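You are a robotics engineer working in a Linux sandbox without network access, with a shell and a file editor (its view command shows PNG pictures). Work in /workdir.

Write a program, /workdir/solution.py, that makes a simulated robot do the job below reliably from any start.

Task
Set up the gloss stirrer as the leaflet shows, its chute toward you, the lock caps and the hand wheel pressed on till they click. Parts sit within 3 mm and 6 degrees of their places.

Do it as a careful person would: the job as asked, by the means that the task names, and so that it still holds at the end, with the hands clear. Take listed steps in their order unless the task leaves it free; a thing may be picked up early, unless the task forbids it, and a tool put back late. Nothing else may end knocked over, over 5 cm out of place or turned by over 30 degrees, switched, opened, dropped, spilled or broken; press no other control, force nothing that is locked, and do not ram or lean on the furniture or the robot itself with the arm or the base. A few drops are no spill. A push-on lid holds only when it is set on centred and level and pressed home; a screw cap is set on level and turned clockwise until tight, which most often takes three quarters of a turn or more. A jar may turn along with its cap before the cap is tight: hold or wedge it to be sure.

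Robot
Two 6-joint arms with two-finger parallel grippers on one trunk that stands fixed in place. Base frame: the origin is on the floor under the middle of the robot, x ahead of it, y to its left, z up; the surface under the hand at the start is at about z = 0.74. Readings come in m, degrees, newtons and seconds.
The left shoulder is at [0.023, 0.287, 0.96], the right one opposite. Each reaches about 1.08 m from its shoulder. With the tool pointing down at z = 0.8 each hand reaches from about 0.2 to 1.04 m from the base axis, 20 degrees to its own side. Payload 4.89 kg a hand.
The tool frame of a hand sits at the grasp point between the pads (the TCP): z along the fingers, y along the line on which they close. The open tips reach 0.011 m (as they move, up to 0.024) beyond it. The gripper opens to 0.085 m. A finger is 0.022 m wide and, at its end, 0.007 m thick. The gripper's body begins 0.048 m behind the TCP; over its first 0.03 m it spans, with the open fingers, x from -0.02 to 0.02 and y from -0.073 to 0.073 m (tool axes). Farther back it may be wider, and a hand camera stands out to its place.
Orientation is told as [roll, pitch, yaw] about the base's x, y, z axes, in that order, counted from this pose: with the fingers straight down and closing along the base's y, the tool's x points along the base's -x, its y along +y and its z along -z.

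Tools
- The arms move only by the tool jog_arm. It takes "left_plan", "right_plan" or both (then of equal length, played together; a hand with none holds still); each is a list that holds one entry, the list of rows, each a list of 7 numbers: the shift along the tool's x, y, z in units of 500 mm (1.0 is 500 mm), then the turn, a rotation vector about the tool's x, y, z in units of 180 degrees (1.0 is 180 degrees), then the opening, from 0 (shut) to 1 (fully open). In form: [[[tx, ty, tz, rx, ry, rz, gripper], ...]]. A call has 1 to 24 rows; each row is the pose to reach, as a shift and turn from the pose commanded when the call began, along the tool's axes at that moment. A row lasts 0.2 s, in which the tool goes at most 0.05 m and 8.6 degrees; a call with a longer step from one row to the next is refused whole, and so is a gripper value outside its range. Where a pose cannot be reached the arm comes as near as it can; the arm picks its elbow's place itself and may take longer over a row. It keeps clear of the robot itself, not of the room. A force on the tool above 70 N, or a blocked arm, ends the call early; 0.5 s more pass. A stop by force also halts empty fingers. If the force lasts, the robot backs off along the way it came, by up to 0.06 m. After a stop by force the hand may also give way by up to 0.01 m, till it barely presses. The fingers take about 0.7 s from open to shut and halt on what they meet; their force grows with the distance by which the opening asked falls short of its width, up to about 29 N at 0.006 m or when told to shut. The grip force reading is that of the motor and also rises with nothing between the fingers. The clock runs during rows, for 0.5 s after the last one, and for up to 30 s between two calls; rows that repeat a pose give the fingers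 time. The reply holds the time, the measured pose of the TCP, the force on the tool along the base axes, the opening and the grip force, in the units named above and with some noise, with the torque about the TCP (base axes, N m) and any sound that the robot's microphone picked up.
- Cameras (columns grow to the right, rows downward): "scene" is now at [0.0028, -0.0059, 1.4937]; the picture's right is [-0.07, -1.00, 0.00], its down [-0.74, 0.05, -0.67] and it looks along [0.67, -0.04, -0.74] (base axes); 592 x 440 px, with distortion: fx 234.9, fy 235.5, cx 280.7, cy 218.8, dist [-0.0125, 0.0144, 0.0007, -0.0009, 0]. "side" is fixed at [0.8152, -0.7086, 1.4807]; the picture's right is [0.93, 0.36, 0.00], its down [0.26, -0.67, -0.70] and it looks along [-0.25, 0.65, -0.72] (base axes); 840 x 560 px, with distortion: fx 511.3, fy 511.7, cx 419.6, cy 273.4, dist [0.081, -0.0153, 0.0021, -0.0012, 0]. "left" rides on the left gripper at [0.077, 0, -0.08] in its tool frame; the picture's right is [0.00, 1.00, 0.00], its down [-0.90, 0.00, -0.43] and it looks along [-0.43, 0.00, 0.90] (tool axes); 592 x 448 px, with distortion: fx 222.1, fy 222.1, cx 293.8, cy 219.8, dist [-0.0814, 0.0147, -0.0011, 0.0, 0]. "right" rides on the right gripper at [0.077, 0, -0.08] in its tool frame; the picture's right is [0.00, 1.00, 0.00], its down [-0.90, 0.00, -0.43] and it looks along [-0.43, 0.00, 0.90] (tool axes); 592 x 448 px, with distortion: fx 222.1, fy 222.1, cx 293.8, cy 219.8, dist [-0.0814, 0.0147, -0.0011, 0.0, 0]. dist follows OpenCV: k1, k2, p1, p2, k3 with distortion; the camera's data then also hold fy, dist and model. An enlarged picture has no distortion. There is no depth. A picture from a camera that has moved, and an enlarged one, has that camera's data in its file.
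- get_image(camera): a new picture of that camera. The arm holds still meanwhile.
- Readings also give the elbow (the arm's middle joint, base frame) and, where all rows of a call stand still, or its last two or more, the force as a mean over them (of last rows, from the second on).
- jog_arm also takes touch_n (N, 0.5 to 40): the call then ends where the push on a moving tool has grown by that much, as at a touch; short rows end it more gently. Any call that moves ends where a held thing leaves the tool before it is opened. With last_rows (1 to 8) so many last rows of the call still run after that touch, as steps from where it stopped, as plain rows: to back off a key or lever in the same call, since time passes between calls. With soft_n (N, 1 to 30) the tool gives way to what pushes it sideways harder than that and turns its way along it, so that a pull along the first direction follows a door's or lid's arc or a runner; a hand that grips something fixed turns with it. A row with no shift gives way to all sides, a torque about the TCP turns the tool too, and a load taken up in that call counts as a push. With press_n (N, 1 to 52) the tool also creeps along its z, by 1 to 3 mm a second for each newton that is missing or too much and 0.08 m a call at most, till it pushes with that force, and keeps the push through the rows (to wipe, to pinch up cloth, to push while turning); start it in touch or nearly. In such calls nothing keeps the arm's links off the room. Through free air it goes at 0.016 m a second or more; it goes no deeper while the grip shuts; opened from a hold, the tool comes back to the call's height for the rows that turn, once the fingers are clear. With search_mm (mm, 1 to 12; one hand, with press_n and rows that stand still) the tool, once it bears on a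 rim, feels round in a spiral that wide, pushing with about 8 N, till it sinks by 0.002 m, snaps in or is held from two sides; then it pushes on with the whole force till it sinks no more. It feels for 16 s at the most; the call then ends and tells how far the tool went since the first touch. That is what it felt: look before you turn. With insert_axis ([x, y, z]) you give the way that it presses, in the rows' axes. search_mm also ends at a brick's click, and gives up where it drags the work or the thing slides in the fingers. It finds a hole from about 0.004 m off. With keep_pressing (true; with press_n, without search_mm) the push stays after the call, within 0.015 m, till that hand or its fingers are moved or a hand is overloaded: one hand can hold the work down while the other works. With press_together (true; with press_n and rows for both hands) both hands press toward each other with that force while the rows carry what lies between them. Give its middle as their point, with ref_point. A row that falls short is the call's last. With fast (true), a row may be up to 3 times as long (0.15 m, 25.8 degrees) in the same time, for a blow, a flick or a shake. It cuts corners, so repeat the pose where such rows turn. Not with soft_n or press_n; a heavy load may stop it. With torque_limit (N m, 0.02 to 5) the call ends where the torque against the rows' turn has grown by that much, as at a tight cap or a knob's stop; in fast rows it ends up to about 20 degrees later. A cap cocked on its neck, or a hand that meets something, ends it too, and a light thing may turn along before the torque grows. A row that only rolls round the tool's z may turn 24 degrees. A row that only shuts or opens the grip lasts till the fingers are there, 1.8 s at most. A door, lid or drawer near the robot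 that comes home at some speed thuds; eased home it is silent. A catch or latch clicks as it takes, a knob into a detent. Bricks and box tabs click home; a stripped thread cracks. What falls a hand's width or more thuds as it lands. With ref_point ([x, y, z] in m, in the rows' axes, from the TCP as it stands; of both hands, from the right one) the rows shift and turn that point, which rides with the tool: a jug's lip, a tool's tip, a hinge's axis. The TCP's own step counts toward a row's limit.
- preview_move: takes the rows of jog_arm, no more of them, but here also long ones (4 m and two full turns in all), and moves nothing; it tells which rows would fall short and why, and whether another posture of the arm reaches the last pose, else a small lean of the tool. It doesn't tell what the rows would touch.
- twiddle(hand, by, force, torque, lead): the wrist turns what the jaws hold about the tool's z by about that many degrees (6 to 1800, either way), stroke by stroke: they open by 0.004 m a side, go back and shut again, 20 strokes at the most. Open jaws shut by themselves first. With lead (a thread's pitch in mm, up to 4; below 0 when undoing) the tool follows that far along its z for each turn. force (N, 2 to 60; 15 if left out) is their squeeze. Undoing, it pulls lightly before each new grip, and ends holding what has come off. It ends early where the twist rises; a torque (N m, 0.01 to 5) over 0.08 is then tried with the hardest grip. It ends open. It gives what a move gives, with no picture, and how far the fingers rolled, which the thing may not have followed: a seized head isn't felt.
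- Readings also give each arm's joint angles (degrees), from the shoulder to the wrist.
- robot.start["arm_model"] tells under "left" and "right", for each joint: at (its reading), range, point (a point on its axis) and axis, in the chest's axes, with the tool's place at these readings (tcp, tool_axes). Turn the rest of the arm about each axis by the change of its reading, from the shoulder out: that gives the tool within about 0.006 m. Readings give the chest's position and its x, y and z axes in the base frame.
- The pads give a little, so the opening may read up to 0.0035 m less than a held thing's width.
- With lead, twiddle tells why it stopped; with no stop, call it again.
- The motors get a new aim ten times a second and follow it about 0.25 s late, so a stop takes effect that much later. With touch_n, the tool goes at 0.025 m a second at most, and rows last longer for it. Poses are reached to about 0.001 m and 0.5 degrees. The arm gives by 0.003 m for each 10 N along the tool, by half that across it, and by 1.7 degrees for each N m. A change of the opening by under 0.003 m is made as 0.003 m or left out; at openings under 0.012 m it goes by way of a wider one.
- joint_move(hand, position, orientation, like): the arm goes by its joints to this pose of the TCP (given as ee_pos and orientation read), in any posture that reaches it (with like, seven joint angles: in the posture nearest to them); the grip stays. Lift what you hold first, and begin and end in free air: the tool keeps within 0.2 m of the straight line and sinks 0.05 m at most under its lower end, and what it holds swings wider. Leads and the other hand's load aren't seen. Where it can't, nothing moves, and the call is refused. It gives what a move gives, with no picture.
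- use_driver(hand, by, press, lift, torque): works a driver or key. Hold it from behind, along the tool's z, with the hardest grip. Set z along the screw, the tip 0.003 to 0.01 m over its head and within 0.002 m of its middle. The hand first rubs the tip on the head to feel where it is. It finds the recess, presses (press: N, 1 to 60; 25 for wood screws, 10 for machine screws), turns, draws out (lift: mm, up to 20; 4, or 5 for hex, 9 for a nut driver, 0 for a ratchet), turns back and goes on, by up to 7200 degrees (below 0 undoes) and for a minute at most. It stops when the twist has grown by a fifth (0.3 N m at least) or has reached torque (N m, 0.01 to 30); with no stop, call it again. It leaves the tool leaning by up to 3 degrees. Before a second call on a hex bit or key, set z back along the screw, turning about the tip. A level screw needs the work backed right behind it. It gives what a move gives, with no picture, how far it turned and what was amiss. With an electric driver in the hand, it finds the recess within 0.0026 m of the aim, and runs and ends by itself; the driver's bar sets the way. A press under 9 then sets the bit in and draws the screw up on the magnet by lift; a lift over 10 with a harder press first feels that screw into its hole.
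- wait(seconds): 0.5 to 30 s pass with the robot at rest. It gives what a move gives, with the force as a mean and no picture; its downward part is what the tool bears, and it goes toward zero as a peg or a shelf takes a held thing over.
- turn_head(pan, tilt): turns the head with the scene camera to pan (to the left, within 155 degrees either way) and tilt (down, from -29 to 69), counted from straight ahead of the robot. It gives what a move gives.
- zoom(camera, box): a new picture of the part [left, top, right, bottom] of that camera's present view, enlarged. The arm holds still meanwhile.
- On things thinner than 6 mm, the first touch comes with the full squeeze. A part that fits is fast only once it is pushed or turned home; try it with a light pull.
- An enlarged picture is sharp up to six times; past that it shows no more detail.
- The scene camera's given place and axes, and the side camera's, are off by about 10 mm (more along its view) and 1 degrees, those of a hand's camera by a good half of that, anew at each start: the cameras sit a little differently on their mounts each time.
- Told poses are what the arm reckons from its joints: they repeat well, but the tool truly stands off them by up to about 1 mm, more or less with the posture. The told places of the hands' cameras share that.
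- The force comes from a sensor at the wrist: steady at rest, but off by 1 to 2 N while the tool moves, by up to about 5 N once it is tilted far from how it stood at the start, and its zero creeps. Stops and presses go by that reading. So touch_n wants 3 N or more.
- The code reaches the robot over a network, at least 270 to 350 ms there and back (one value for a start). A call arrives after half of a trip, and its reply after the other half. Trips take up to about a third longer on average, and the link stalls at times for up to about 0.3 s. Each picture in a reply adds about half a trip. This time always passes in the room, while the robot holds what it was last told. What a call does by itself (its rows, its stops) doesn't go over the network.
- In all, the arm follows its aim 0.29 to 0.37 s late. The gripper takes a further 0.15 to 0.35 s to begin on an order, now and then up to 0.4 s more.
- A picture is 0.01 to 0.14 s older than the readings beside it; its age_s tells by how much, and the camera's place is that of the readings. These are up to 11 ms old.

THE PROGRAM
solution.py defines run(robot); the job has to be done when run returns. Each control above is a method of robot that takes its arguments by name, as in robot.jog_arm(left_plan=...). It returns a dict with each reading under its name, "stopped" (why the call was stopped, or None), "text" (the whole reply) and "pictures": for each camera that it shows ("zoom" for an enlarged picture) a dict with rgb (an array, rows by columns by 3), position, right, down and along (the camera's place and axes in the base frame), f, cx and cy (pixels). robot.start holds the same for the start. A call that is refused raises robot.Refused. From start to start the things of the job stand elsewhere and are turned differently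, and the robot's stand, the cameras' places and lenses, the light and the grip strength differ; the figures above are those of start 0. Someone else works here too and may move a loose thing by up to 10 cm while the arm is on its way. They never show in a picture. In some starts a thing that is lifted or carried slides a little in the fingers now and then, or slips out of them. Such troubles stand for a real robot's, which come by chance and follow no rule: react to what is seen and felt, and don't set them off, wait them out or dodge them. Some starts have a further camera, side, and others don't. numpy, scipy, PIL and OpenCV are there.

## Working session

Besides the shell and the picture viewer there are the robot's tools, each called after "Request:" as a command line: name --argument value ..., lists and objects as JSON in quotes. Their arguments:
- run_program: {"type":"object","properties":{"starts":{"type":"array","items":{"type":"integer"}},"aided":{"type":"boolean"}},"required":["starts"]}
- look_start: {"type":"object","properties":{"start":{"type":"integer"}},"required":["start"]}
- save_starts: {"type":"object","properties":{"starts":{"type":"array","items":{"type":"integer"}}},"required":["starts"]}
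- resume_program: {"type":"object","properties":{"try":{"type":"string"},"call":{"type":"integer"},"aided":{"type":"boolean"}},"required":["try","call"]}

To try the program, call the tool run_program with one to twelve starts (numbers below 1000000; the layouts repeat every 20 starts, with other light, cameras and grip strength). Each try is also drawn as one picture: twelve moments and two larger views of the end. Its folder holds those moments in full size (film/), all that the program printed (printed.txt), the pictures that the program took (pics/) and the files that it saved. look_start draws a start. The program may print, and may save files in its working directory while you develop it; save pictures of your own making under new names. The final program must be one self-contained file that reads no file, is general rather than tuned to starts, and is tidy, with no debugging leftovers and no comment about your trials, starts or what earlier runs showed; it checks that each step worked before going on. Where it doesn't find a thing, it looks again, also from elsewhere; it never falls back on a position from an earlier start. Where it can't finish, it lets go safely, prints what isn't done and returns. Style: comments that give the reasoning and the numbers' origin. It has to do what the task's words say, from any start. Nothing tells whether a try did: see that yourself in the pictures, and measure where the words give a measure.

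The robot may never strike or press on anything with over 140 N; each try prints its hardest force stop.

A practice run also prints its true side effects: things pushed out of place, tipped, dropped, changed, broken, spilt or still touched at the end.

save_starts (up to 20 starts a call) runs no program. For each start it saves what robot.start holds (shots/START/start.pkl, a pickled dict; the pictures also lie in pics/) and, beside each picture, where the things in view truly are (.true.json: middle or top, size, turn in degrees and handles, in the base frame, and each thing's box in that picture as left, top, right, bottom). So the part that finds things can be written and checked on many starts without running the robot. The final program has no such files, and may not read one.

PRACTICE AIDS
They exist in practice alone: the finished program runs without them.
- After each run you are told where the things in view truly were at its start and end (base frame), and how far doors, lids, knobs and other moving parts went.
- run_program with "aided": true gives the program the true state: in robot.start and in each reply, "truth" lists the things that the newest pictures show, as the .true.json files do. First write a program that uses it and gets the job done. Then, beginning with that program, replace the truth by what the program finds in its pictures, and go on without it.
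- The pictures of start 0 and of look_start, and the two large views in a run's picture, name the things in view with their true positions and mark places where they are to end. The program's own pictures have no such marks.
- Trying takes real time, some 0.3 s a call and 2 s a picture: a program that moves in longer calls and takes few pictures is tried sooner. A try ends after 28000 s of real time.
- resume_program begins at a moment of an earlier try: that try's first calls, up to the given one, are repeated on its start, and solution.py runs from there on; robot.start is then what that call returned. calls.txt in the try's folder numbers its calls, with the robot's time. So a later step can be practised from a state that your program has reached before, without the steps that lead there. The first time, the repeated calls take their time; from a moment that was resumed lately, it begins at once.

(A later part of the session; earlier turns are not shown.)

```bash
cd /workdir && ls && wc -l src/*.py && cat src/10_geometry.py src/20_parts.py
```

```text
__pycache__
build.sh
dev
log.txt
pics
runs
shots
solution.py
src
start0
  206 src/10_geometry.py
  138 src/20_parts.py
  305 src/30_vision.py
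  172 src/40_hand.py
  582 src/50_job.py
 1403 total
import re
from functools import cached_property
from itertools import product

import cv2
import numpy as np
from numpy.linalg import inv, norm
from scipy.optimize import least_squares
from scipy.spatial.transform import Rotation

# ---------------------------------------------------------------- poses

UP = np.array([0.0, 0.0, 1.0])
DOWN = np.diag([-1.0, 1.0, -1.0, 1.0])      # the tool at orientation [0, 0, 0]


def shift(x=0.0, y=0.0, z=0.0):
    pose = np.eye(4)
    pose[:3, 3] = x, y, z
    return pose


def turn(x=0.0, y=0.0, z=0.0):
    """The pose that turns by this rotation vector."""
    pose = np.eye(4)
    pose[:3, :3] = cv2.Rodrigues(np.radians([x, y, z]))[0]
    return pose


def rotation_of(pose):
    return Rotation.from_matrix(pose[:3, :3]).as_rotvec(degrees=True)


def apply(pose, points):
    return np.asarray(points, float) @ pose[:3, :3].T + pose[:3, 3]


def placed_at(pose, point):
    """The same orientation at another place."""
    pose = pose.copy()
    pose[:3, 3] = point
    return pose


def unit(vectors):
    return vectors / (norm(vectors, axis=-1, keepdims=True) + 1e-12)


def wrap(angle, period=360.0):
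    return (angle + period / 2) % period - period / 2


def angle_between(a, b):
    return np.degrees(np.arctan2(norm(np.cross(a, b)), a @ b))


def tilt_of(pose):
    return angle_between(pose[:3, 2], UP)


def swing(a, b):
    """The shortest turn that takes direction a to direction b."""
    return turn(*unit(np.cross(a, b)) * angle_between(a, b))


def yaw_of(pose):
    """The turn about the vertical that is left when the pose is set upright."""
    level = swing(pose[:3, 2], UP) @ pose
    return np.degrees(np.arctan2(level[1, 0], level[0, 0]))


# ---------------------------------------------------------------- shapes

class Shape:
    """A thing's edges, as a camera would see them, and its solid, which hides other edges.

    turned: bodies of revolution about z, each (x, y, profile); the profile lists
            (radius, height) corners, outward along the bottom and then up the outside
    paths:  further edges, as chains of corners
    rings:  further round edges, each (x, y, z, radius)
    boxes:  further solid, each (lowest corner, highest corner)
    clear:  the thing is transparent
    """

    GRID = 4        # cells per mm of the profile rasters

    def __init__(self, turned=(), paths=(), rings=(), boxes=(), clear=False):
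        self.turned = [(np.array([x, y, 0.0]), np.array(p, float)) for x, y, p in turned]
        self.boxes = np.array(boxes, float).reshape(-1, 2, 3)
        self.clear = clear
        self.round = not paths and not any(x or y for x, y, *_ in [*turned, *rings])
        self.rasters = [self._raster(profile) for _, profile in self.turned]

        # One row for each edge point: place, direction, the normals of the two faces, sharpness.
        rows, self.walls = [], []
        for origin, profile in self.turned:
            sides = np.roll(profile, -1, axis=0) - profile
            normals = unit(sides[:, ::-1] * [1, -1])
            for i, (radius, z) in enumerate(profile):
                if radius > 0:
                    rows.append(self._circle(origin + z * UP, radius, normals[i - 1], normals[i]))
                    if normals[i, 0] > 0.3:
                        self.walls.append((origin, profile[i], sides[i], normals[i]))
        if rows:    # where a box joins a round body, the round edge is covered
            rows = [r[self.box_distance(r[:, :3]) > 0.1] for r in rows]
        rows += [self._circle(np.array(r[:3], float), r[3], (0, 1), (-1, 0)) for r in rings]
        for path in paths:
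            for a, b in zip(np.array(path[:-1], float), np.array(path[1:], float)):
                count = int(np.clip(norm(b - a) / 2.5, 3, 50))
                points = a + (np.arange(count)[:, None] + 0.5) / count * (b - a)
                rows.append(np.c_[points, np.tile([*unit(b - a), 0, 0, 1, 0, 0, -1, 1], (count, 1))])
        self.edges = np.vstack(rows) if rows else np.zeros((0, 13))
        corners = [corner for box in self.boxes for corner in product(*box.T)]
        self.points = np.vstack([self.edges[:, :3], *corners])
        self.centre = (self.points.min(axis=0) + self.points.max(axis=0)) / 2
        self.size = norm(self.points - self.centre, axis=1).max()

    def _raster(self, profile):
        """The profile, shrunk by half a mm so that an edge does not hide itself."""
        raster = np.zeros((profile.max(axis=0)[::-1] * self.GRID + 12).astype(int), np.uint8)
        corners = np.where(profile == 0, [-5, 0], profile) * self.GRID + [0, 4]
        cv2.fillPoly(raster, [np.round(corners).astype(np.int32)], 1)
        return cv2.erode(raster, np.ones((5, 5), np.uint8)) > 0

    @staticmethod
    def _circle(middle, radius, first, second):
        count = int(np.clip(14 * np.sqrt(radius), 24, 110))
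        angles = np.arange(count) * 2 * np.pi / count
        out = np.c_[np.cos(angles), np.sin(angles), 0 * angles]
        sharp = np.dot(first, second) < 0.85        # a crease of over 30 degrees shows in the shading
        return np.c_[middle + radius * out, np.cross(UP, out), first[0] * out + first[1] * UP,
                     second[0] * out + second[1] * UP, np.full(count, sharp)]

    @cached_property
    def core(self):
        """The round body in the middle, which looks the same however the shape is spun."""
        return self if self.round else Shape(turned=[(0, 0, self.turned[0][1])])

    @cached_property
    def skin(self):
        """Points all over the shape, close enough that no finger fits between them."""
        patches = [[(x, y, high[2]) for x in np.arange(low[0], high[0], 4) for y in np.arange(low[1], high[1], 4)]
                   for low, high in self.boxes]
        for origin, profile in self.turned:
            for a, b in zip(profile, profile[1:]):
                for radius, z in np.linspace(a, b, int(norm(b - a) / 6) + 2)[1:-1]:
                    patches.append(self._circle(origin + z * UP, radius, (0, 1), (0, 1))[:, :3])
        return np.vstack([self.points, *patches])

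    def box_distance(self, points):
        distance = np.full(points.shape[:-1], np.inf)
        for low, high in self.boxes:
            outside = np.maximum(low - points, points - high).clip(0)
            distance = np.minimum(distance, norm(outside, axis=-1))
        return distance

    def contains(self, points):
        inside = np.zeros(points.shape[:-1], bool)
        x, y, z = np.moveaxis(points, -1, 0)
        for (origin, _), raster in zip(self.turned, self.rasters):
            column = np.hypot(x - origin[0], y - origin[1]) * self.GRID + 0.5
            row = z * self.GRID + 4.5
            inside |= raster[row.clip(0, raster.shape[0] - 1).astype(int),
                             column.clip(0, raster.shape[1] - 1).astype(int)]
        for low, high in self.boxes + [[0.4], [-0.4]]:
            inside |= ((x > low[0]) & (x < high[0]) & (y > low[1]) & (y < high[1])
                       & (z > low[2]) & (z < high[2]))
        return inside

    def hides(self, points, eye):
        """Which of these points the solid hides from the eye (all in the shape's frame)."""
        hidden = np.zeros(len(points), bool)
        if not self.clear:
            rays = unit(eye - points)
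            closest = ((self.centre - points) * rays).sum(axis=1)
            near = norm(points + closest[:, None] * rays - self.centre, axis=1) < self.size
            steps = np.arange(0, 2 * self.size, 0.6 + self.size / 80)
            along = (closest[near] - self.size).clip(0)[:, None] + steps
            inside = self.contains(points[near, None] + along[..., None] * rays[near, None])
            hidden[near] = (inside & (along < norm(eye - points[near], axis=1)[:, None])).any(axis=1)
        return hidden

    def outline(self, eye):
        """Points and directions of the creases and silhouettes that show from the eye."""
        sight = eye - self.edges[:, :3]
        first = (sight * self.edges[:, 6:9]).sum(axis=1) > 0
        second = (sight * self.edges[:, 9:12]).sum(axis=1) > 0
        rows = [self.edges[(first != second) | (first & (self.edges[:, 12] > 0)) | self.clear, :6]]
        for origin, corner, side, normal in self.walls:
            # A cone's silhouette runs where its normal is square to the line of sight.
            x, y, z = eye - origin
            cosine = (corner[0] - normal[1] / normal[0] * (z - corner[1])) / (np.hypot(x, y) + 1e-9)
            count = int(min(norm(side) / 1.5, 16))
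            if abs(cosine) < 0.97 and count > 1:
                stations = corner + (np.arange(count)[:, None] + 0.5) / count * side
                for angle in np.arctan2(y, x) + np.arccos(cosine) * np.array([1, -1]):
                    plane = np.array([[np.cos(angle), np.sin(angle), 0], UP])
                    rows.append(np.c_[origin + stations @ plane, np.tile(unit(side @ plane), (count, 1))])
        rows = np.vstack(rows)
        rows = rows[~self.hides(rows[:, :3], eye)]
        return rows[:, :3], rows[:, 3:]


def rectangle(x0, y0, x1, y1, z):
    return [(x0, y0, z), (x1, y0, z), (x1, y1, z), (x0, y1, z), (x0, y0, z)]


# ---------------------------------------------------------------- the kit
# The sizes are those of the parts, measured with the hand cameras from several sides. Each frame
# has its origin in the middle of the part's foot; as the leaflet shows the stirrer, all the frames
# have the stand's axes: x away from the robot, y to the left, z up.

POST_Y = 83.0           # the posts, and the holes in the lid's ears
CHUTE_X = -44.0         # the lid's hole for the chute
LID_TOP = 85.0          # above the table, with the lid on
POST = [(0, 14), (8, 14), (8, 80), (4.5, 80), (4.5, 95.5), (3, 97), (0, 97)]

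STAND = Shape(
    turned=[(0, 0, [(53, 14), (61, 14), (61, 26), (56, 26)]), (0, POST_Y, POST), (0, -POST_Y, POST)],
    paths=[rectangle(-69.6, -99.6, 69.6, 99.6, 12.4)],      # the plate's edge is rounded
    boxes=[((-69, -99, 0), (69, 99, 12))])
BOWL = Shape(
    turned=[(0, 0, [(0, 1.2), (52.3, 1.2), (49.9, 3.3), (4, 3.3), (4, 24.2), (0, 24.2)])],
    rings=[(0, 0, 60.3, 68.5), (0, 0, 65.4, 68.5), (0, 0, 65.4, 62.5)],
    clear=True)
PADDLE = Shape(
    turned=[(0, 0, [(0, 0), (9, 0), (9, 50), (6, 50), (6, 100.4), (4.5, 102), (0, 102)])],
    paths=[[(x, 10 * s, 2.6), (x, 45.6 * s, 2.6), (x, 51.1 * s, 35.2), (x, 10 * s, 27.8)]
           for x in (-2, 2) for s in (-1, 1)],
    boxes=[((-2, -46, 2.6), (2, 46, 28))])
LID = Shape(
    turned=[(0, 0, [(9.3, 6), (68.6, 6), (68.6, 11), (16, 11), (16, 25.6), (9.3, 25.6)])],
    paths=[[(-12, 69 * s, 11), (-12, 100 * s, 11), (12, 100 * s, 11), (12, 69 * s, 11)] for s in (-1, 1)],
    rings=[(0, POST_Y, 11, 5), (0, -POST_Y, 11, 5), (CHUTE_X, 0, 11, 8.3), (0, 0, 0, 60)],
    boxes=[((-12, 66, 6), (12, 100, 11)), ((-12, -100, 6), (12, -66, 11))])
CAP = Shape(turned=[(0, 0, [(5.7, 0), (11, 0), (11, 18), (6, 19.5), (0, 20), (0, 13), (4.7, 13), (4.7, 1)])])
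BUSHING = Shape(turned=[(0, 0, [(6.3, 0), (8.85, 0), (8.85, 11.7), (13, 11.7), (13, 19.7), (6.3, 19.7)])])
WHEEL = Shape(
    turned=[(0, 0, [(7.2, 0), (12, 0), (12, 12.3), (24, 12.3), (26, 13.3), (26, 21), (25, 22.1), (0, 22.1),
                    (0, 11.7), (6.2, 11.7), (6.2, 1)]),
            (0, -18, [(0, 22.1), (5, 22.1), (6.5, 36.3), (5, 40), (0, 40)])],
    rings=[(0, 0, 22.2, 8)])
CHUTE = Shape(turned=[(0, 0, [(5.9, 0), (7.6, 0), (7.6, 8.4), (10.65, 8.4), (16, 19.8), (16, 30.6),
                              (13.9, 30.6), (13.9, 19.6), (5.9, 8)])])

RIM = [((-135, -125, 0), (-131, 125, 12)), ((131, -125, 0), (135, 125, 12)),
       ((-135, -125, 0), (135, -121, 12)), ((-135, 121, 0), (135, 125, 12))]
LID_TRAY = Shape(paths=[rectangle(-134, -124, 134, 124, 12)], boxes=RIM)
BOWL_TRAY = Shape(      # with a block to hold the chute and a peg to hold the paddle
    paths=[rectangle(-134, -124, 134, 124, 12), rectangle(-97, 52, -65, 84, 22)],
    boxes=[*RIM, ((-97, 52, 0), (-65, 84, 22)), ((-90, -48, 0), (-82, -40, 24))])
TRAY_FLOOR = 4.0
LEAFLET = shift(x=195) @ turn(y=30)     # it leans back on its prop behind the stand; its face is this frame's x = 0

# What a part has to meet first, drawn in the frame of that part when it is on its seat.
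BOWL_PIN = Shape(turned=[(0, 0, [(0, 0), (4, 0), (4, 20.9), (0, 20.9)])])
POST_TIP = Shape(turned=[(0, 0, [(0, 0), (4.5, 0), (4.5, 10.5), (3, 12), (0, 12)])])
SHAFT_IN_HUB = Shape(turned=[(0, 0, [(0, 12), (6, 12), (6, 29.8), (4.5, 31.4), (0, 31.4)])])
SHAFT_IN_BUSHING = Shape(turned=[(0, 0, [(0, 0), (6, 0), (6, 8.7), (4.5, 10.3), (0, 10.3)])])
CHUTE_HOLE = Shape(rings=[(0, 0, 8.4, 8.3)])


class Thing:
    """Something on the table: its shape, how to spot it, and where it was last seen.

    colour  the colour map in which it shows as a blob
    ring    (radius, height) of its plainest round edge
    period  the turn about its axis after which it looks the same (0 if it is round)
    rests   the tilts at which it can lie on a flat top, as turns about its hinge
    topples the greatest tilt at which it is looked for after a fall
    proof   the share of its outline that has to be found to believe a fit
    """

    def __init__(self, name, shape, colour=None, ring=None, period=0, rests=(0,), hinge=(0, 1, 0), topples=180,
                 proof=0.65):
        self.name, self.shape, self.colour, self.ring = name, shape, colour, ring
        self.period, self.rests, self.hinge, self.topples, self.proof = period, rests, hinge, topples, proof
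        self.step = np.clip(np.degrees(4 / shape.size), 2, 20)      # the turn that moves its far points by 4 mm
        self.pose = None
        self.missed_at = None       # where it was before it went missing

    def lose(self):
        if self.pose is not None:
            self.missed_at, self.pose = self.centre, None

    @property
    def centre(self):
        return apply(self.pose, self.shape.centre)

    @property
    def points(self):
        return apply(self.pose, self.shape.points)


class Part(Thing):
    """A thing that goes onto the stirrer.

    side    +1 if it is laid out to the left of the stand, -1 to the right
    seat    its place in the stand's frame
    entry   how far above its seat it can first touch, and port the small thing that it meets there
    width   its width at the height waist, where it is gripped
    depth   how far the fingertips should reach past the waist
    holds   the yaws of the tool, counted from the part's, at which it may be gripped
    press   for a part that clicks, the point on its top where fingertips can press it on
    """

    def __init__(self, name, shape, side, seat, entry, width, waist, depth, holds=range(0, 360, 10),
                 port=None, press=None, **looks):
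        super().__init__(name, shape, **looks)
        self.side, self.seat, self.entry, self.port = side, shift(*seat), entry, port
        self.width, self.waist, self.depth, self.holds, self.press = width, waist, depth, holds, press
        self.goal = None            # its seat, as it was last measured
        self.bad_grasps = []        # tool poses at which the fingers were stopped or missed it
        self.fitted = False

    @property
    def standoff(self):
        """How far the tool draws back from a grasp to have its tips 45 mm above the part's top."""
        return self.points[:, 2].max() + 45 - apply(self.pose, [0, 0, self.waist])[2] + self.depth


def make_parts():
    """The parts in the order of the leaflet's steps 2 to 8; step 1, the stand, is in place."""
    caps = [Part(f"{name} lock cap", CAP, -1, (0, y, LID_TOP), entry=12, width=22, waist=11, depth=7,
                 port=POST_TIP, press=(0, 0, 20), colour="black", ring=(11, 18), rests=(0, 90, 180))
            for name, y in (("left", POST_Y), ("right", -POST_Y))]
    return [
        # The bowl is wider than the gripper opens, so it is carried by the pin in its middle.
        Part("bowl", BOWL, 1, (0, 0, 14), entry=12, width=8, waist=16, depth=9, ring=(65.5, 65), topples=45,
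             proof=0.45),
        Part("paddle", PADDLE, 1, (0, 0, 17.5), entry=21, width=12, waist=80, depth=18, port=BOWL_PIN,
             colour="pink", period=180, rests=(0, 90), topples=110, proof=0.55),
        # The lid's hub has twelve faces; between pads that sit on its corners the lid would creep round.
        Part("lid", LID, -1, (0, 0, LID_TOP - 11), entry=40, width=32, waist=19, depth=6, holds=range(15, 360, 30),
             colour="purple", ring=(68.6, 11), period=360, topples=45, proof=0.72),
        *caps,
        # The lid's hub is wider than the bushing's flange, so the fingertips must not reach below the flange.
        Part("bushing", BUSHING, -1, (0, 0, 87.9), entry=32, width=26, waist=16, depth=3.5, port=SHAFT_IN_HUB,
             colour="white", ring=(13, 19.7), rests=(0, 71, 90, 180)),
        # Fingertips on the wheel's very middle would graze its knob.
        Part("hand wheel", WHEEL, -1, (0, 0, 109), entry=11, width=52, waist=17, depth=11, port=SHAFT_IN_BUSHING,
             press=(0, 5, 22), colour="black", ring=(25.5, 21.5), period=360, rests=(0, 155), hinge=(-1, 0, 0)),
        Part("chute", CHUTE, 1, (CHUTE_X, 0, 76.6), entry=8.4, width=32, waist=25, depth=10, port=CHUTE_HOLE,
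             colour="yellow", ring=(15, 30.6), rests=(0, 68, 90, 180), proof=0.5)]
```

```bash
cd /workdir && cat src/30_vision.py src/40_hand.py
```

```text
# ---------------------------------------------------------------- vision

# How far a guess may be out, as turns about and shifts along the base axes.
STEADY = (3, 3, 5, 10, 10, 4)       # a thing that stands level
LYING = (10, 10, 10, 10, 10, 6)     # a thing that may lean, or sit on a tray's rim
FALLEN = (15, 15, 15, 10, 10, 12)    # a thing that may lie on top of another
HELD = (6, 6, 6, 5, 5, 8)           # a thing in the fingers
ROUGH = (2, 2, 3, 10, 10, 15)       # the stand, seen by a camera that is not yet calibrated


def camera_pose(picture):
    axes = np.array([picture["right"], picture["down"], picture["along"]], float).T
    pose = shift(*np.array(picture["position"]) * 1000)
    pose[:3, :3] = Rotation.from_matrix(axes).as_matrix()
    return pose


def edge_field(image):
    """Each pixel's edge direction as a doubled angle, of a length near 1 on any clear edge.

    Doubling makes dark-on-light and light-on-dark alike. The length is measured against the
    picture's grain and against the neighbourhood, so soft shadows count for little.
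    """
    smooth = cv2.GaussianBlur(image, (0, 0), 0.8)
    gx, gy = cv2.Sobel(smooth, -1, 1, 0) / 8, cv2.Sobel(smooth, -1, 0, 1) / 8
    field = np.dstack([(gx * gx - gy * gy).sum(axis=2), (2 * gx * gy).sum(axis=2)])
    energy = (gx * gx + gy * gy).sum(axis=2)
    grain = 4 * np.median(energy[energy > 0]) + 0.3
    around = cv2.GaussianBlur(np.sqrt(energy), (0, 0), 2.5) ** 2
    return (field / (energy + 1.5 * around + grain)[..., None] * 1.5).astype(np.float32)


class View:
    """An enlarged, hence undistorted, picture of a hand camera.

    told is the camera's pose as the robot tells it, pose the one with the mount's error taken out.
    blockers lists the (shape, pose) of what may stand in the way.
    """

    def __init__(self, picture, mount_error, blockers=()):
        self.rgb = picture["rgb"].astype(np.float32)
        self.smooth = cv2.GaussianBlur(self.rgb, (0, 0), 0.8)
        self.f, self.middle = picture["f"], np.array([picture["cx"], picture["cy"]])
        self.told = camera_pose(picture)
        self.pose = self.told @ mount_error
        self.blockers = list(blockers)
        self.fields = {}
        strips = cv2.blur(self.smooth, (1, 5))
        self.grain = np.median(norm(np.diff(strips, axis=1), axis=2))

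    @property
    def eye(self):
        return self.pose[:3, 3]

    def project(self, points):
        local = apply(inv(self.pose), points)
        return local[..., :2] / local[..., 2:].clip(1) * self.f + self.middle

    def outline(self, shape, pose, blocked=True):
        """The shape's visible edge points, with their pixels and the edges' normals there."""
        points, directions = shape.outline(apply(inv(pose), self.eye))
        world = apply(pose, points)
        pixels = self.project(world)
        along = unit(self.project(apply(pose, points + 0.1 * directions)) - pixels)
        keep = np.ones(len(points), bool)
        if blocked:
            keep = ((pixels > 3) & (pixels < np.array(self.rgb.shape[1::-1]) - 4)).all(axis=1)
            for other, other_pose in self.blockers:
                to_other = inv(other_pose)
                keep[keep] = ~other.hides(apply(to_other, world[keep]), apply(to_other, self.eye))
        return points[keep], pixels[keep], (along[:, ::-1] * [-1, 1])[keep]

    def trace(self, shape, pose, reach):
        """For each visible edge point, the picture's nearest clear edge within reach pixels."""
        points, pixels, normals = self.outline(shape, pose)
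        if not len(points):
            return points, pixels, normals, np.zeros(0, bool)
        steps = np.arange(-reach - 4, reach + 4.01, 0.5)
        line = pixels[:, None] + steps[:, None] * normals[:, None]
        profile = 0
        for aside in range(-2, 3):      # five lines side by side calm the grain
            at = (line + aside * (normals[:, ::-1] * [-1, 1])[:, None]).astype(np.float32)
            profile += cv2.remap(self.smooth, at, None, cv2.INTER_LINEAR, borderMode=cv2.BORDER_REPLICATE) / 5
        slope = norm(profile[:, 2:] - profile[:, :-2], axis=2)
        before, here, after = slope[:, :-2], slope[:, 1:-1], slope[:, 2:]
        # A peak has to stand out of the grain, and of the ripple that sharpening lays beside an edge.
        least = np.maximum(2.5 * self.grain + 0.4, 0.25 * cv2.dilate(here, np.ones((1, 15), np.uint8)))
        merit = ((here >= before) & (here > after) & (here > least) & (abs(steps[2:-2]) <= reach))
        merit = merit * here ** 0.3 * np.exp(-0.5 * (steps[2:-2] / (0.6 * reach)) ** 2)
        pick = np.arange(len(points)), merit.argmax(axis=1)
        bend = np.minimum(before[pick] - 2 * here[pick] + after[pick], -1e-6)
        offset = steps[2:-2][pick[1]] + (0.25 * (before[pick] - after[pick]) / bend).clip(-0.5, 0.5)
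        return points, pixels + offset[:, None] * normals, normals, merit[pick] > 0

    def slide(self, shape, pose, radius):
        """Slide the shape's outline over the picture, up to radius mm: (score, best pose)."""
        centre = apply(inv(self.pose) @ pose, shape.centre)
        if centre[2] < 30:
            return 0.0, pose
        # Shrink the picture till the shape is about 70 pixels across: that forgives a rough guess.
        shrink = 2 ** (max(0, round(2 * np.log2(self.f / centre[2] * min(shape.size, 45) / 35))) / 2)
        if shrink not in self.fields:
            small = cv2.resize(self.rgb, None, fx=1 / shrink, fy=1 / shrink, interpolation=cv2.INTER_AREA)
            self.fields[shrink] = cv2.GaussianBlur(edge_field(small), (0, 0), 0.8)
        field = self.fields[shrink]
        _, pixels, normals = self.outline(shape, pose)
        if len(pixels) < 20:
            return 0.0, pose
        span = int(radius * self.f / centre[2] / shrink) + 1
        cells = np.round((pixels + 0.5) / shrink - 0.5).astype(int)
        low, high = cells.min(axis=0), cells.max(axis=0) + 1
        stencil = np.zeros((*(high - low)[::-1], 2), np.float32)
        doubled = np.c_[normals[:, 0] ** 2 - normals[:, 1] ** 2, 2 * normals.prod(axis=1)]
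        np.add.at(stencil, tuple((cells - low).T[::-1]), doubled / len(cells))
        padded = cv2.copyMakeBorder(field, span, span, span, span, cv2.BORDER_CONSTANT)
        patch = padded[low[1]:high[1] + 2 * span, low[0]:high[0] + 2 * span]
        _, score, _, best = cv2.minMaxLoc(cv2.matchTemplate(patch, stencil, cv2.TM_CCORR))
        across = (np.array(best) - span) * shrink * centre[2] / self.f
        # Keep the height, which is better known than the distance from the camera.
        was = apply(pose, shape.centre)
        ray = apply(self.pose, centre + [*across, 0]) - self.eye
        stretch = (was[2] - self.eye[2]) / ray[2] if ray[2] < -0.5 * norm(ray) else 1.0
        return score, shift(*(self.eye + stretch * ray - was)) @ pose


def adjust(view, shape, pose, guess, slack, reach):
    """Move the pose till the edges within reach pixels fit: Gauss-Newton steps with Cauchy weights.

    slack gives the expected error of the guess, as turns about and shifts along the base axes.
    """
    *traced, found = view.trace(shape, pose, reach)
    points, pixels, normals = (column[found] for column in traced)
    weights = 1 / np.array(slack, float)
    for _ in range(5):
        centre, world = apply(pose, shape.centre), apply(pose, points)
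        local = apply(inv(view.pose), world)
        flat = local[:, :2] / local[:, 2:]
        miss = ((flat * view.f + view.middle - pixels) * normals).sum(axis=1)
        push = (np.c_[normals, -(normals * flat).sum(axis=1)] * view.f / local[:, 2:]) @ view.pose[:3, :3].T
        # Neighbouring points err together, so a view counts as 25 points good to half a pixel.
        trust = np.sqrt(100 / max(len(miss), 25) / (1 + (4 * miss / reach) ** 2))
        rows = np.c_[np.radians(np.cross(world - centre, push)), push] * trust[:, None]
        off = np.r_[rotation_of(pose @ inv(guess)), centre - apply(guess, shape.centre)]
        # A round thing's spin about its own axis cannot be seen, so it is left as it is.
        spin = np.r_[100 * shape.round * pose[:3, 2], 0, 0, 0]
        step = -np.linalg.lstsq(np.vstack([rows, np.diag(weights), spin]),
                                np.r_[miss * trust, off * weights, 0], rcond=None)[0]
        pose = shift(*(centre + step[3:])) @ turn(*step[:3]) @ shift(*-centre) @ pose
    return pose


def refine(view, shape, guess, slack):
    """Fit the shape to the picture's edges: (share of its outline that was found, pose, merit)."""
    pose = guess
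    per_mm = view.f / norm(apply(guess, shape.centre) - view.eye)
    for reach in np.geomspace(np.clip((1.5 + shape.size / 40) * per_mm, 4, 16), 2, 6):
        pose = adjust(view, shape, pose, guess, slack, reach)
    points, pixels, normals, found = view.trace(shape, pose, 2)
    miss = ((view.project(apply(pose, points)) - pixels) * normals).sum(axis=1)
    normals = normals[found & (abs(miss) < max(1.0, 0.15 * per_mm))]
    # A sliver of outline proves nothing: at least a third of it has to be in sight, and a sixth
    # of the edges has to run across the rest, since any straight edge matches a ring seen edge-on.
    in_sight = max(len(points), len(view.outline(shape, pose, blocked=False)[0]) / 3, 1)
    share = min(len(normals), 6 * np.linalg.eigvalsh(normals.T @ normals)[0]) / in_sight
    # Any outline finds about 0.4 of itself by chance; of two poses, the one that explains more wins.
    return share, pose, (share - 0.4) * in_sight


def match(view, shape, guesses, radius, slack, finalists=3):
    """The best fit that starts within radius mm of one of the guesses: (share found, pose)."""
    slid = sorted((view.slide(shape, guess, radius) for guess in guesses), key=lambda s: -s[0])
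    # Sliding favours outlines with few faint edges, so the best of each way up gets a hearing, too.
    ways = [round(tilt_of(pose) / 60) for _, pose in slid]
    starts = guesses[:1]
    for _, pose in (slid[i] for i in {*range(len(slid))[:finalists], *map(ways.index, ways)}):
        # Try it nearer and farther too, in steps that change its outline by about 1 mm.
        ray = apply(pose, shape.centre) - view.eye
        count = int(2 * slack[5] * shape.size / norm(ray))
        tries = [view.slide(shape, shift(*(k * ray / shape.size)) @ pose, 3) for k in range(-count, count + 1)]
        starts.append(max(tries, key=lambda s: s[0])[1])
    return max((refine(view, shape, start, slack) for start in starts), key=lambda fit: fit[2])[:2]


def pinned(view, shape, pose, expected):
    """The fit again, drawn toward the expected height and tilt if it agrees with them.

    One picture gives a thing's bearing very well, but its tilt only to a degree or so. Its height
    is about as sure as the expected one, so the two are met halfway.
    """
    centre = apply(pose, shape.centre)
    rise = apply(expected, shape.centre)[2] - centre[2]
    if abs(rise) > 2.5 or angle_between(pose[:3, 2], expected[:3, 2]) > 3:
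        return pose
    ray = centre - view.eye
    level = swing(pose[:3, 2], expected[:3, 2])
    guess = shift(*(centre + ray * rise / 2 / ray[2])) @ level @ shift(*-centre) @ pose
    return refine(view, shape, guess, (0.02, 0.02, 3, 3, 3, 0.02))[1]


def solve_mount(sightings, guess):
    """The error of a camera's mount, from sightings (told camera pose, stand in that camera).

    Returns it, the stand's pose, and how many sightings agree with both within 2 mm.
    """
    def unpack(values):
        return shift(*values[:3]) @ turn(*values[3:6]), shift(*values[6:9]) @ turn(z=values[9])

    def misses(values):
        error, stand = unpack(values)
        offs = [inv(stand) @ told @ error @ seen for told, seen in sightings]
        return np.array([np.r_[apply(off, STAND.centre) - STAND.centre, rotation_of(off)] for off in offs])

    def weighed(values):    # a sighting is good to 0.5 mm and 0.1 degrees, a mount to 10 mm and 0.7 degrees
        return np.r_[(misses(values) / np.repeat([0.5, 0.1], 3)).ravel(), values[:3] / 10, values[3:6] / 0.7]

    best = least_squares(weighed, np.r_[np.zeros(6), guess[:3, 3], yaw_of(guess)], loss="soft_l1").x
    return *unpack(best), (norm(misses(best)[:, :3], axis=1) < 2).sum()


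def resting_poses(thing, centre, floor, tilts=None):
    """All the ways in which the thing can lie on a level floor with its middle over this point."""
    poses = []
    for tilt in thing.rests if tilts is None else tilts:
        span = 360 if tilt % 180 else thing.period
        share = np.sin(np.radians(tilt)) if tilt % 180 else 1
        for yaw in np.arange(0, max(span, 1), thing.step / share):
            pose = turn(z=yaw) @ turn(*np.multiply(thing.hinge, tilt))
            middle, lowest = apply(pose, thing.shape.centre), apply(pose, thing.shape.points)[:, 2].min()
            poses.append(shift(centre[0] - middle[0], centre[1] - middle[1], floor - lowest) @ pose)
    return poses


def match_fallen(view, thing, centre, floor, radius):
    """The best fit of a thing that may lean any way: first its round core, then its spin."""
    tilts = np.linspace(0, thing.topples, int(thing.topples / max(thing.step, 6)) + 1)
    share, pose = match(view, thing.shape.core, resting_poses(thing, centre, floor, tilts), radius, FALLEN, 8)
    if not thing.period:
        return share, pose
    spins = [pose @ turn(z=spin) for spin in np.arange(0, thing.period, thing.step)]
    return match(view, thing.shape, spins, 4, LYING)


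def colour_map(rgb, colour):
    """How much each pixel has of a colour, taking the picture's brighter half (the table) for white."""
    grey = rgb.mean(axis=2)
    r, g, b = np.moveaxis(rgb / np.median(rgb[grey >= np.median(grey)], axis=0), 2, 0)
    total = r + g + b + 0.15
    if colour in ("black", "white"):
        return np.log(total) * (1 if colour == "white" else -1)
    return ({"yellow": np.minimum(r, g) - b, "pink": np.minimum(r - g, 3 * (b - g)),
             "purple": np.minimum(b - g, 2 * (b - r))}[colour] / total).clip(0)


def has_colour(view, thing, pose):
    """Whether the thing's colour is there, and ends there."""
    if not thing.colour:
        return True
    mask = np.zeros(view.rgb.shape[:2], np.uint8)
    hull = cv2.convexHull(view.project(apply(pose, thing.shape.points)).astype(np.int32))
    cv2.fillConvexPoly(mask, hull, 1)
    away = cv2.distanceTransform(1 - mask, cv2.DIST_L2, 3) / np.sqrt(mask.sum() + 1)
    zones = mask > 0, abs(away - 0.2) < 0.1
    if not all(zone.any() for zone in zones):
        return False
    if thing.colour in ("black", "white"):      # black shows even on the dark tray; white may match the table
        inside, around = (np.median(view.smooth[zone]) for zone in zones)
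        return inside < 0.9 * around if thing.colour == "black" else inside > 0.75 * around
    inside, around = ((colour_map(view.smooth, thing.colour)[zone] > 0.05).mean() for zone in zones)
    return inside > 0.15 and (around < inside / 2 or thing.colour == "purple")      # the lid may lie on the stand


def likely_places(view, thing, floor, area, count=3):
    """Where in the area (x0, y0, x1, y1) the thing may be: by its round edge, and by its colour."""
    xs, ys = np.meshgrid(np.arange(area[0], area[2]), np.arange(area[1], area[3]))

    def plan(image, z):     # the picture laid onto a level plane, 1 mm to the pixel
        pixels = view.project(np.dstack([xs, ys, np.full(xs.shape, z)])).astype(np.float32)
        inside = ((pixels > 0) & (pixels < np.array(view.rgb.shape[1::-1]))).all(axis=2)
        return cv2.remap(image, pixels, None, cv2.INTER_LINEAR, borderMode=cv2.BORDER_REPLICATE), inside

    maps = []
    if thing.ring:
        radius, height = thing.ring
        picture, inside = plan(view.rgb, floor + height)
        field = edge_field(picture) * inside[..., None]
        dx, dy = np.meshgrid(*[np.arange(-int(radius) - 8, int(radius) + 9)] * 2)
        ring = np.exp(-0.5 * ((np.hypot(dx, dy) - radius) / (0.8 + radius / 30)) ** 2)
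        doubled = 2 * np.arctan2(dy, dx)
        maps.append(cv2.filter2D(field[..., 0], -1, ring * np.cos(doubled))
                    + cv2.filter2D(field[..., 1], -1, ring * np.sin(doubled)))
    if thing.colour:
        picture, inside = plan(colour_map(view.smooth, thing.colour), floor + min(thing.shape.centre[2], 20))
        blurred = cv2.GaussianBlur(picture, (0, 0), 0.45 * min(thing.shape.size, 80))
        xx, xy, yy = (cv2.Sobel(blurred, -1, 2 - k, k, ksize=5) for k in range(3))
        maps.append((-(xx + yy) - np.hypot(xx - yy, 2 * xy)) * inside)      # falls off to all sides
    places = []
    for response in maps * count:
        best = np.unravel_index(response.argmax(), response.shape)
        place = np.array([xs[best], ys[best]])
        response[np.hypot(xs - place[0], ys - place[1]) < thing.shape.size] = -np.inf
        if all(norm(place - other) > 8 for other in places):
            places.append(place)
    return places


# ---------------------------------------------------------------- hands

class Trouble(Exception):
    """A step did not go as planned."""


class DeadEnd(Trouble):
    """A trouble that another attempt will not mend."""


FULL_OPENING = 85.0


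def finger_reach(gap):
    """How far the tips stand beyond the TCP: they swing on 57 mm links, from 24 mm shut to 11 open."""
    return 24.0 - 57 + np.sqrt(57 ** 2 - (gap / 2 - 5.5) ** 2)


def hand_shape(gap, whole=False):
    """The gripper as boxes in the tool frame; whole adds the camera and the wrist."""
    tip, inner = finger_reach(gap), gap / 2
    boxes = [((-20, -73, -78), (20, 73, -48))]
    for half, outer, near, far in ((11, 7.5, 0, 12), (11, 14, 12, 34), (14, 30, 34, 46), (20, 46, 46, 72)):
        outer = min(inner + outer, 73)
        boxes += [((-half, inner, tip - far), (half, outer, tip - near)),
                  ((-half, -outer, tip - far), (half, -inner, tip - near))]
    if whole:
        boxes += [((-42, -45, -260), (42, 45, -70)), ((40, -35, -125), (105, 35, -62))]
    return Shape(boxes=boxes)


class Hand:
    """One arm with its gripper and its camera."""

    def __init__(self, robot, side):
        self.robot, self.side = robot, side
        self.sign = 1 if side == "left" else -1
        self.shoulder = np.add(robot.start["chest position"], robot.start["arm_model"][side]["point"][0]) * 1000
        self.read(robot.start)
        self.aim = self.tool            # our reckoning of the commanded pose, which the rows count from
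        self.opening = FULL_OPENING
        self.lens = robot.start["pictures"][side]
        self.mount = inv(self.tool) @ camera_pose(self.lens)
        self.mount_error = np.eye(4)
        self.held = None                # the part in the fingers
        self.grip = None                # its pose in the tool frame
        self.heard_click = False
        self.slipped = False            # the robot told that the held part left the tool

    def read(self, reply):
        roll, pitch, yaw = reply[self.side + "_orientation"]
        place = np.array(reply[self.side + "_ee_pos"]) * 1000
        self.tool = shift(*place) @ turn(z=yaw) @ turn(y=pitch) @ turn(x=roll) @ DOWN
        self.gap = reply[self.side + "_finger_gap"] * 1000

    def heading(self, point):
        """The yaw of the arm's plane with the wrist here, at which the last joint is in mid-range.

        By the arm's model, the wrist runs 134 mm inside the plane through the first joint's axis.
        """
        x, y, _ = point - self.shoulder
        return np.degrees(np.arctan2(y, x) + self.sign * np.arcsin(134 / max(np.hypot(x, y), 134)))

    def stretch(self, tool):
        """How far the arm has to stretch for this pose; straight, it is 817 mm long.

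        By the arm's model, the wrist lies 242 mm behind the TCP, on a link of 100 mm square to the tool.
        """
        wrist = apply(tool, [0, 0, -242])
        plane = turn(z=self.heading(wrist))[:3, [0, 2]]
        ahead, up = tool[:3, 2] @ plane
        return norm((wrist - self.shoulder) @ plane - 100 * unit(np.array([-up, ahead])))

    def reaches(self, tool):
        """Whether the arm can take this pose, with a margin to its stretch and to the last joint's stop."""
        twist = wrap(yaw_of(tool @ DOWN) - self.heading(tool[:3, 3]))
        return 170 < self.stretch(tool) < 803 and abs(twist) < 165

    def drawn_in(self, tool):
        """The pose, brought nearer to the shoulder at the same height if the arm is too short for it."""
        inward = shift(*5 * unit((self.shoulder - tool[:3, 3])[:2]))
        for _ in range(50):
            if self.stretch(tool) > 800:
                tool = inward @ tool
        return tool

    def path(self, start, goal, step):
        """Poses along the straight line, eased at both ends.

        The yaw never passes the last joint's stop, and does not swing the lean about, which would take more reach.
        """
        ends = []
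        for pose in (start, goal):
            middle = self.heading(pose[:3, 3])
            yaw = middle + wrap(yaw_of(pose @ DOWN) - middle)
            ends.append(np.r_[pose[:3, 3], yaw, rotation_of(pose @ DOWN @ turn(z=-yaw))[:2]])
        change = ends[1] - ends[0]
        # Easing makes the longest row 1.5 times the mean one; a row may turn by 8.6 degrees.
        count = int(1.5 * max(norm(change[:3]) / step, norm(change[3:]) / 7.5)) + 1
        stations = [ends[0] + change * t * t * (3 - 2 * t) for t in np.arange(1, count + 1) / count]
        return [shift(*s[:3]) @ turn(*s[4:]) @ turn(z=s[3]) @ DOWN for s in stations]

    def play(self, poses, **options):
        """Run the poses as rows. Returns why the robot stopped early, or None."""
        for first in range(0, len(poses), 24):
            batch = poses[first:first + 24]
            steps = [inv(self.aim) @ pose for pose in batch]
            rows = [np.r_[s[:3, 3] / 500, rotation_of(s) / 180, self.opening / FULL_OPENING].tolist()
                    for s in steps]
            try:
                reply = self.robot.jog_arm(**{self.side + "_plan": [rows]}, **options)
            except self.robot.Refused as refusal:
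                return str(refusal)
            self.read(reply)
            self.heard_click |= bool(re.search("heard:.*(snap|click)", reply["text"]))
            self.slipped |= "left the tool" in (reply["stopped"] or "")
            # The joints stick within about 0.7 mm of the aim. Beyond that the reckoning is out.
            miss = inv(batch[-1]) @ self.tool
            sound = norm(miss[:3, 3]) < 1.0 and norm(rotation_of(miss)) < 0.5 and not reply["stopped"]
            self.aim = batch[-1] if sound else self.tool
            if reply["stopped"]:
                return reply["stopped"]
        return None

    def move(self, *goals, step=45):
        """Go through free air, goal after goal."""
        poses = [self.aim]
        for goal in goals:
            poses += self.path(poses[-1], goal, step)
        stopped = self.play(poses[1:] + poses[-1:])
        if not stopped and self.aim is self.tool:
            stopped = self.play(self.path(self.aim, goals[-1], step) + [goals[-1]])
        miss = inv(goals[-1]) @ self.tool
        if stopped or norm(miss[:3, 3]) > 4 or norm(rotation_of(miss)) > 3:
            raise Trouble(f"the {self.side} hand did not get where it should: {stopped or 'out of reach'}")

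    def feel(self, goal, force=4.0, step=4.0):
        """Go slowly toward the goal till something is touched. Returns whether that happened."""
        count = int(norm(goal[:3, 3] - self.aim[:3, 3]) / step) + 1
        places = np.linspace(self.aim[:3, 3], goal[:3, 3], count + 1)[1:]
        stopped = self.play([placed_at(goal, place) for place in places], touch_n=force)
        if stopped and "as much as was asked" not in stopped:
            raise Trouble(f"the {self.side} hand was stopped: {stopped}")
        return bool(stopped)

    def press(self, force, **options):
        """Push along the tool for a second, or for as long as a search takes."""
        self.play([self.aim] * 5, press_n=force, **options)
        self.aim = self.tool

    def set_opening(self, opening):
        self.opening = float(np.clip(opening, 0, FULL_OPENING))
        self.play([self.aim] * 3)

    def camera_at(self, tool):
        return tool @ self.mount @ self.mount_error

    def look(self, point, radius, blockers=()):
        """An enlarged picture that shows this much around the point."""
        x, y, z = apply(inv(self.camera_at(self.tool)), point)
        lens, size = self.lens, np.array(self.lens["rgb"].shape[1::-1])
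        flat = np.array([x, y]) / max(z, 1)
        bend = 1 + lens["dist"][0] * (flat @ flat) + lens["dist"][1] * (flat @ flat) ** 2
        half = size / 2 * np.clip(lens["f"] * radius / max(z, 1) / (size[1] / 2), 1 / 6, 1)     # sharp to 6 times
        middle = np.clip(flat * bend * lens["f"] + [lens["cx"], lens["cy"]], half, size - half)
        reply = self.robot.zoom(camera=self.side, box=np.r_[middle - half, middle + half].tolist())
        view = View(reply["pictures"]["zoom"], self.mount_error, blockers)
        self.tool = view.told @ inv(self.mount)
        view.blockers.append((hand_shape(self.gap), self.tool))
        return view
```

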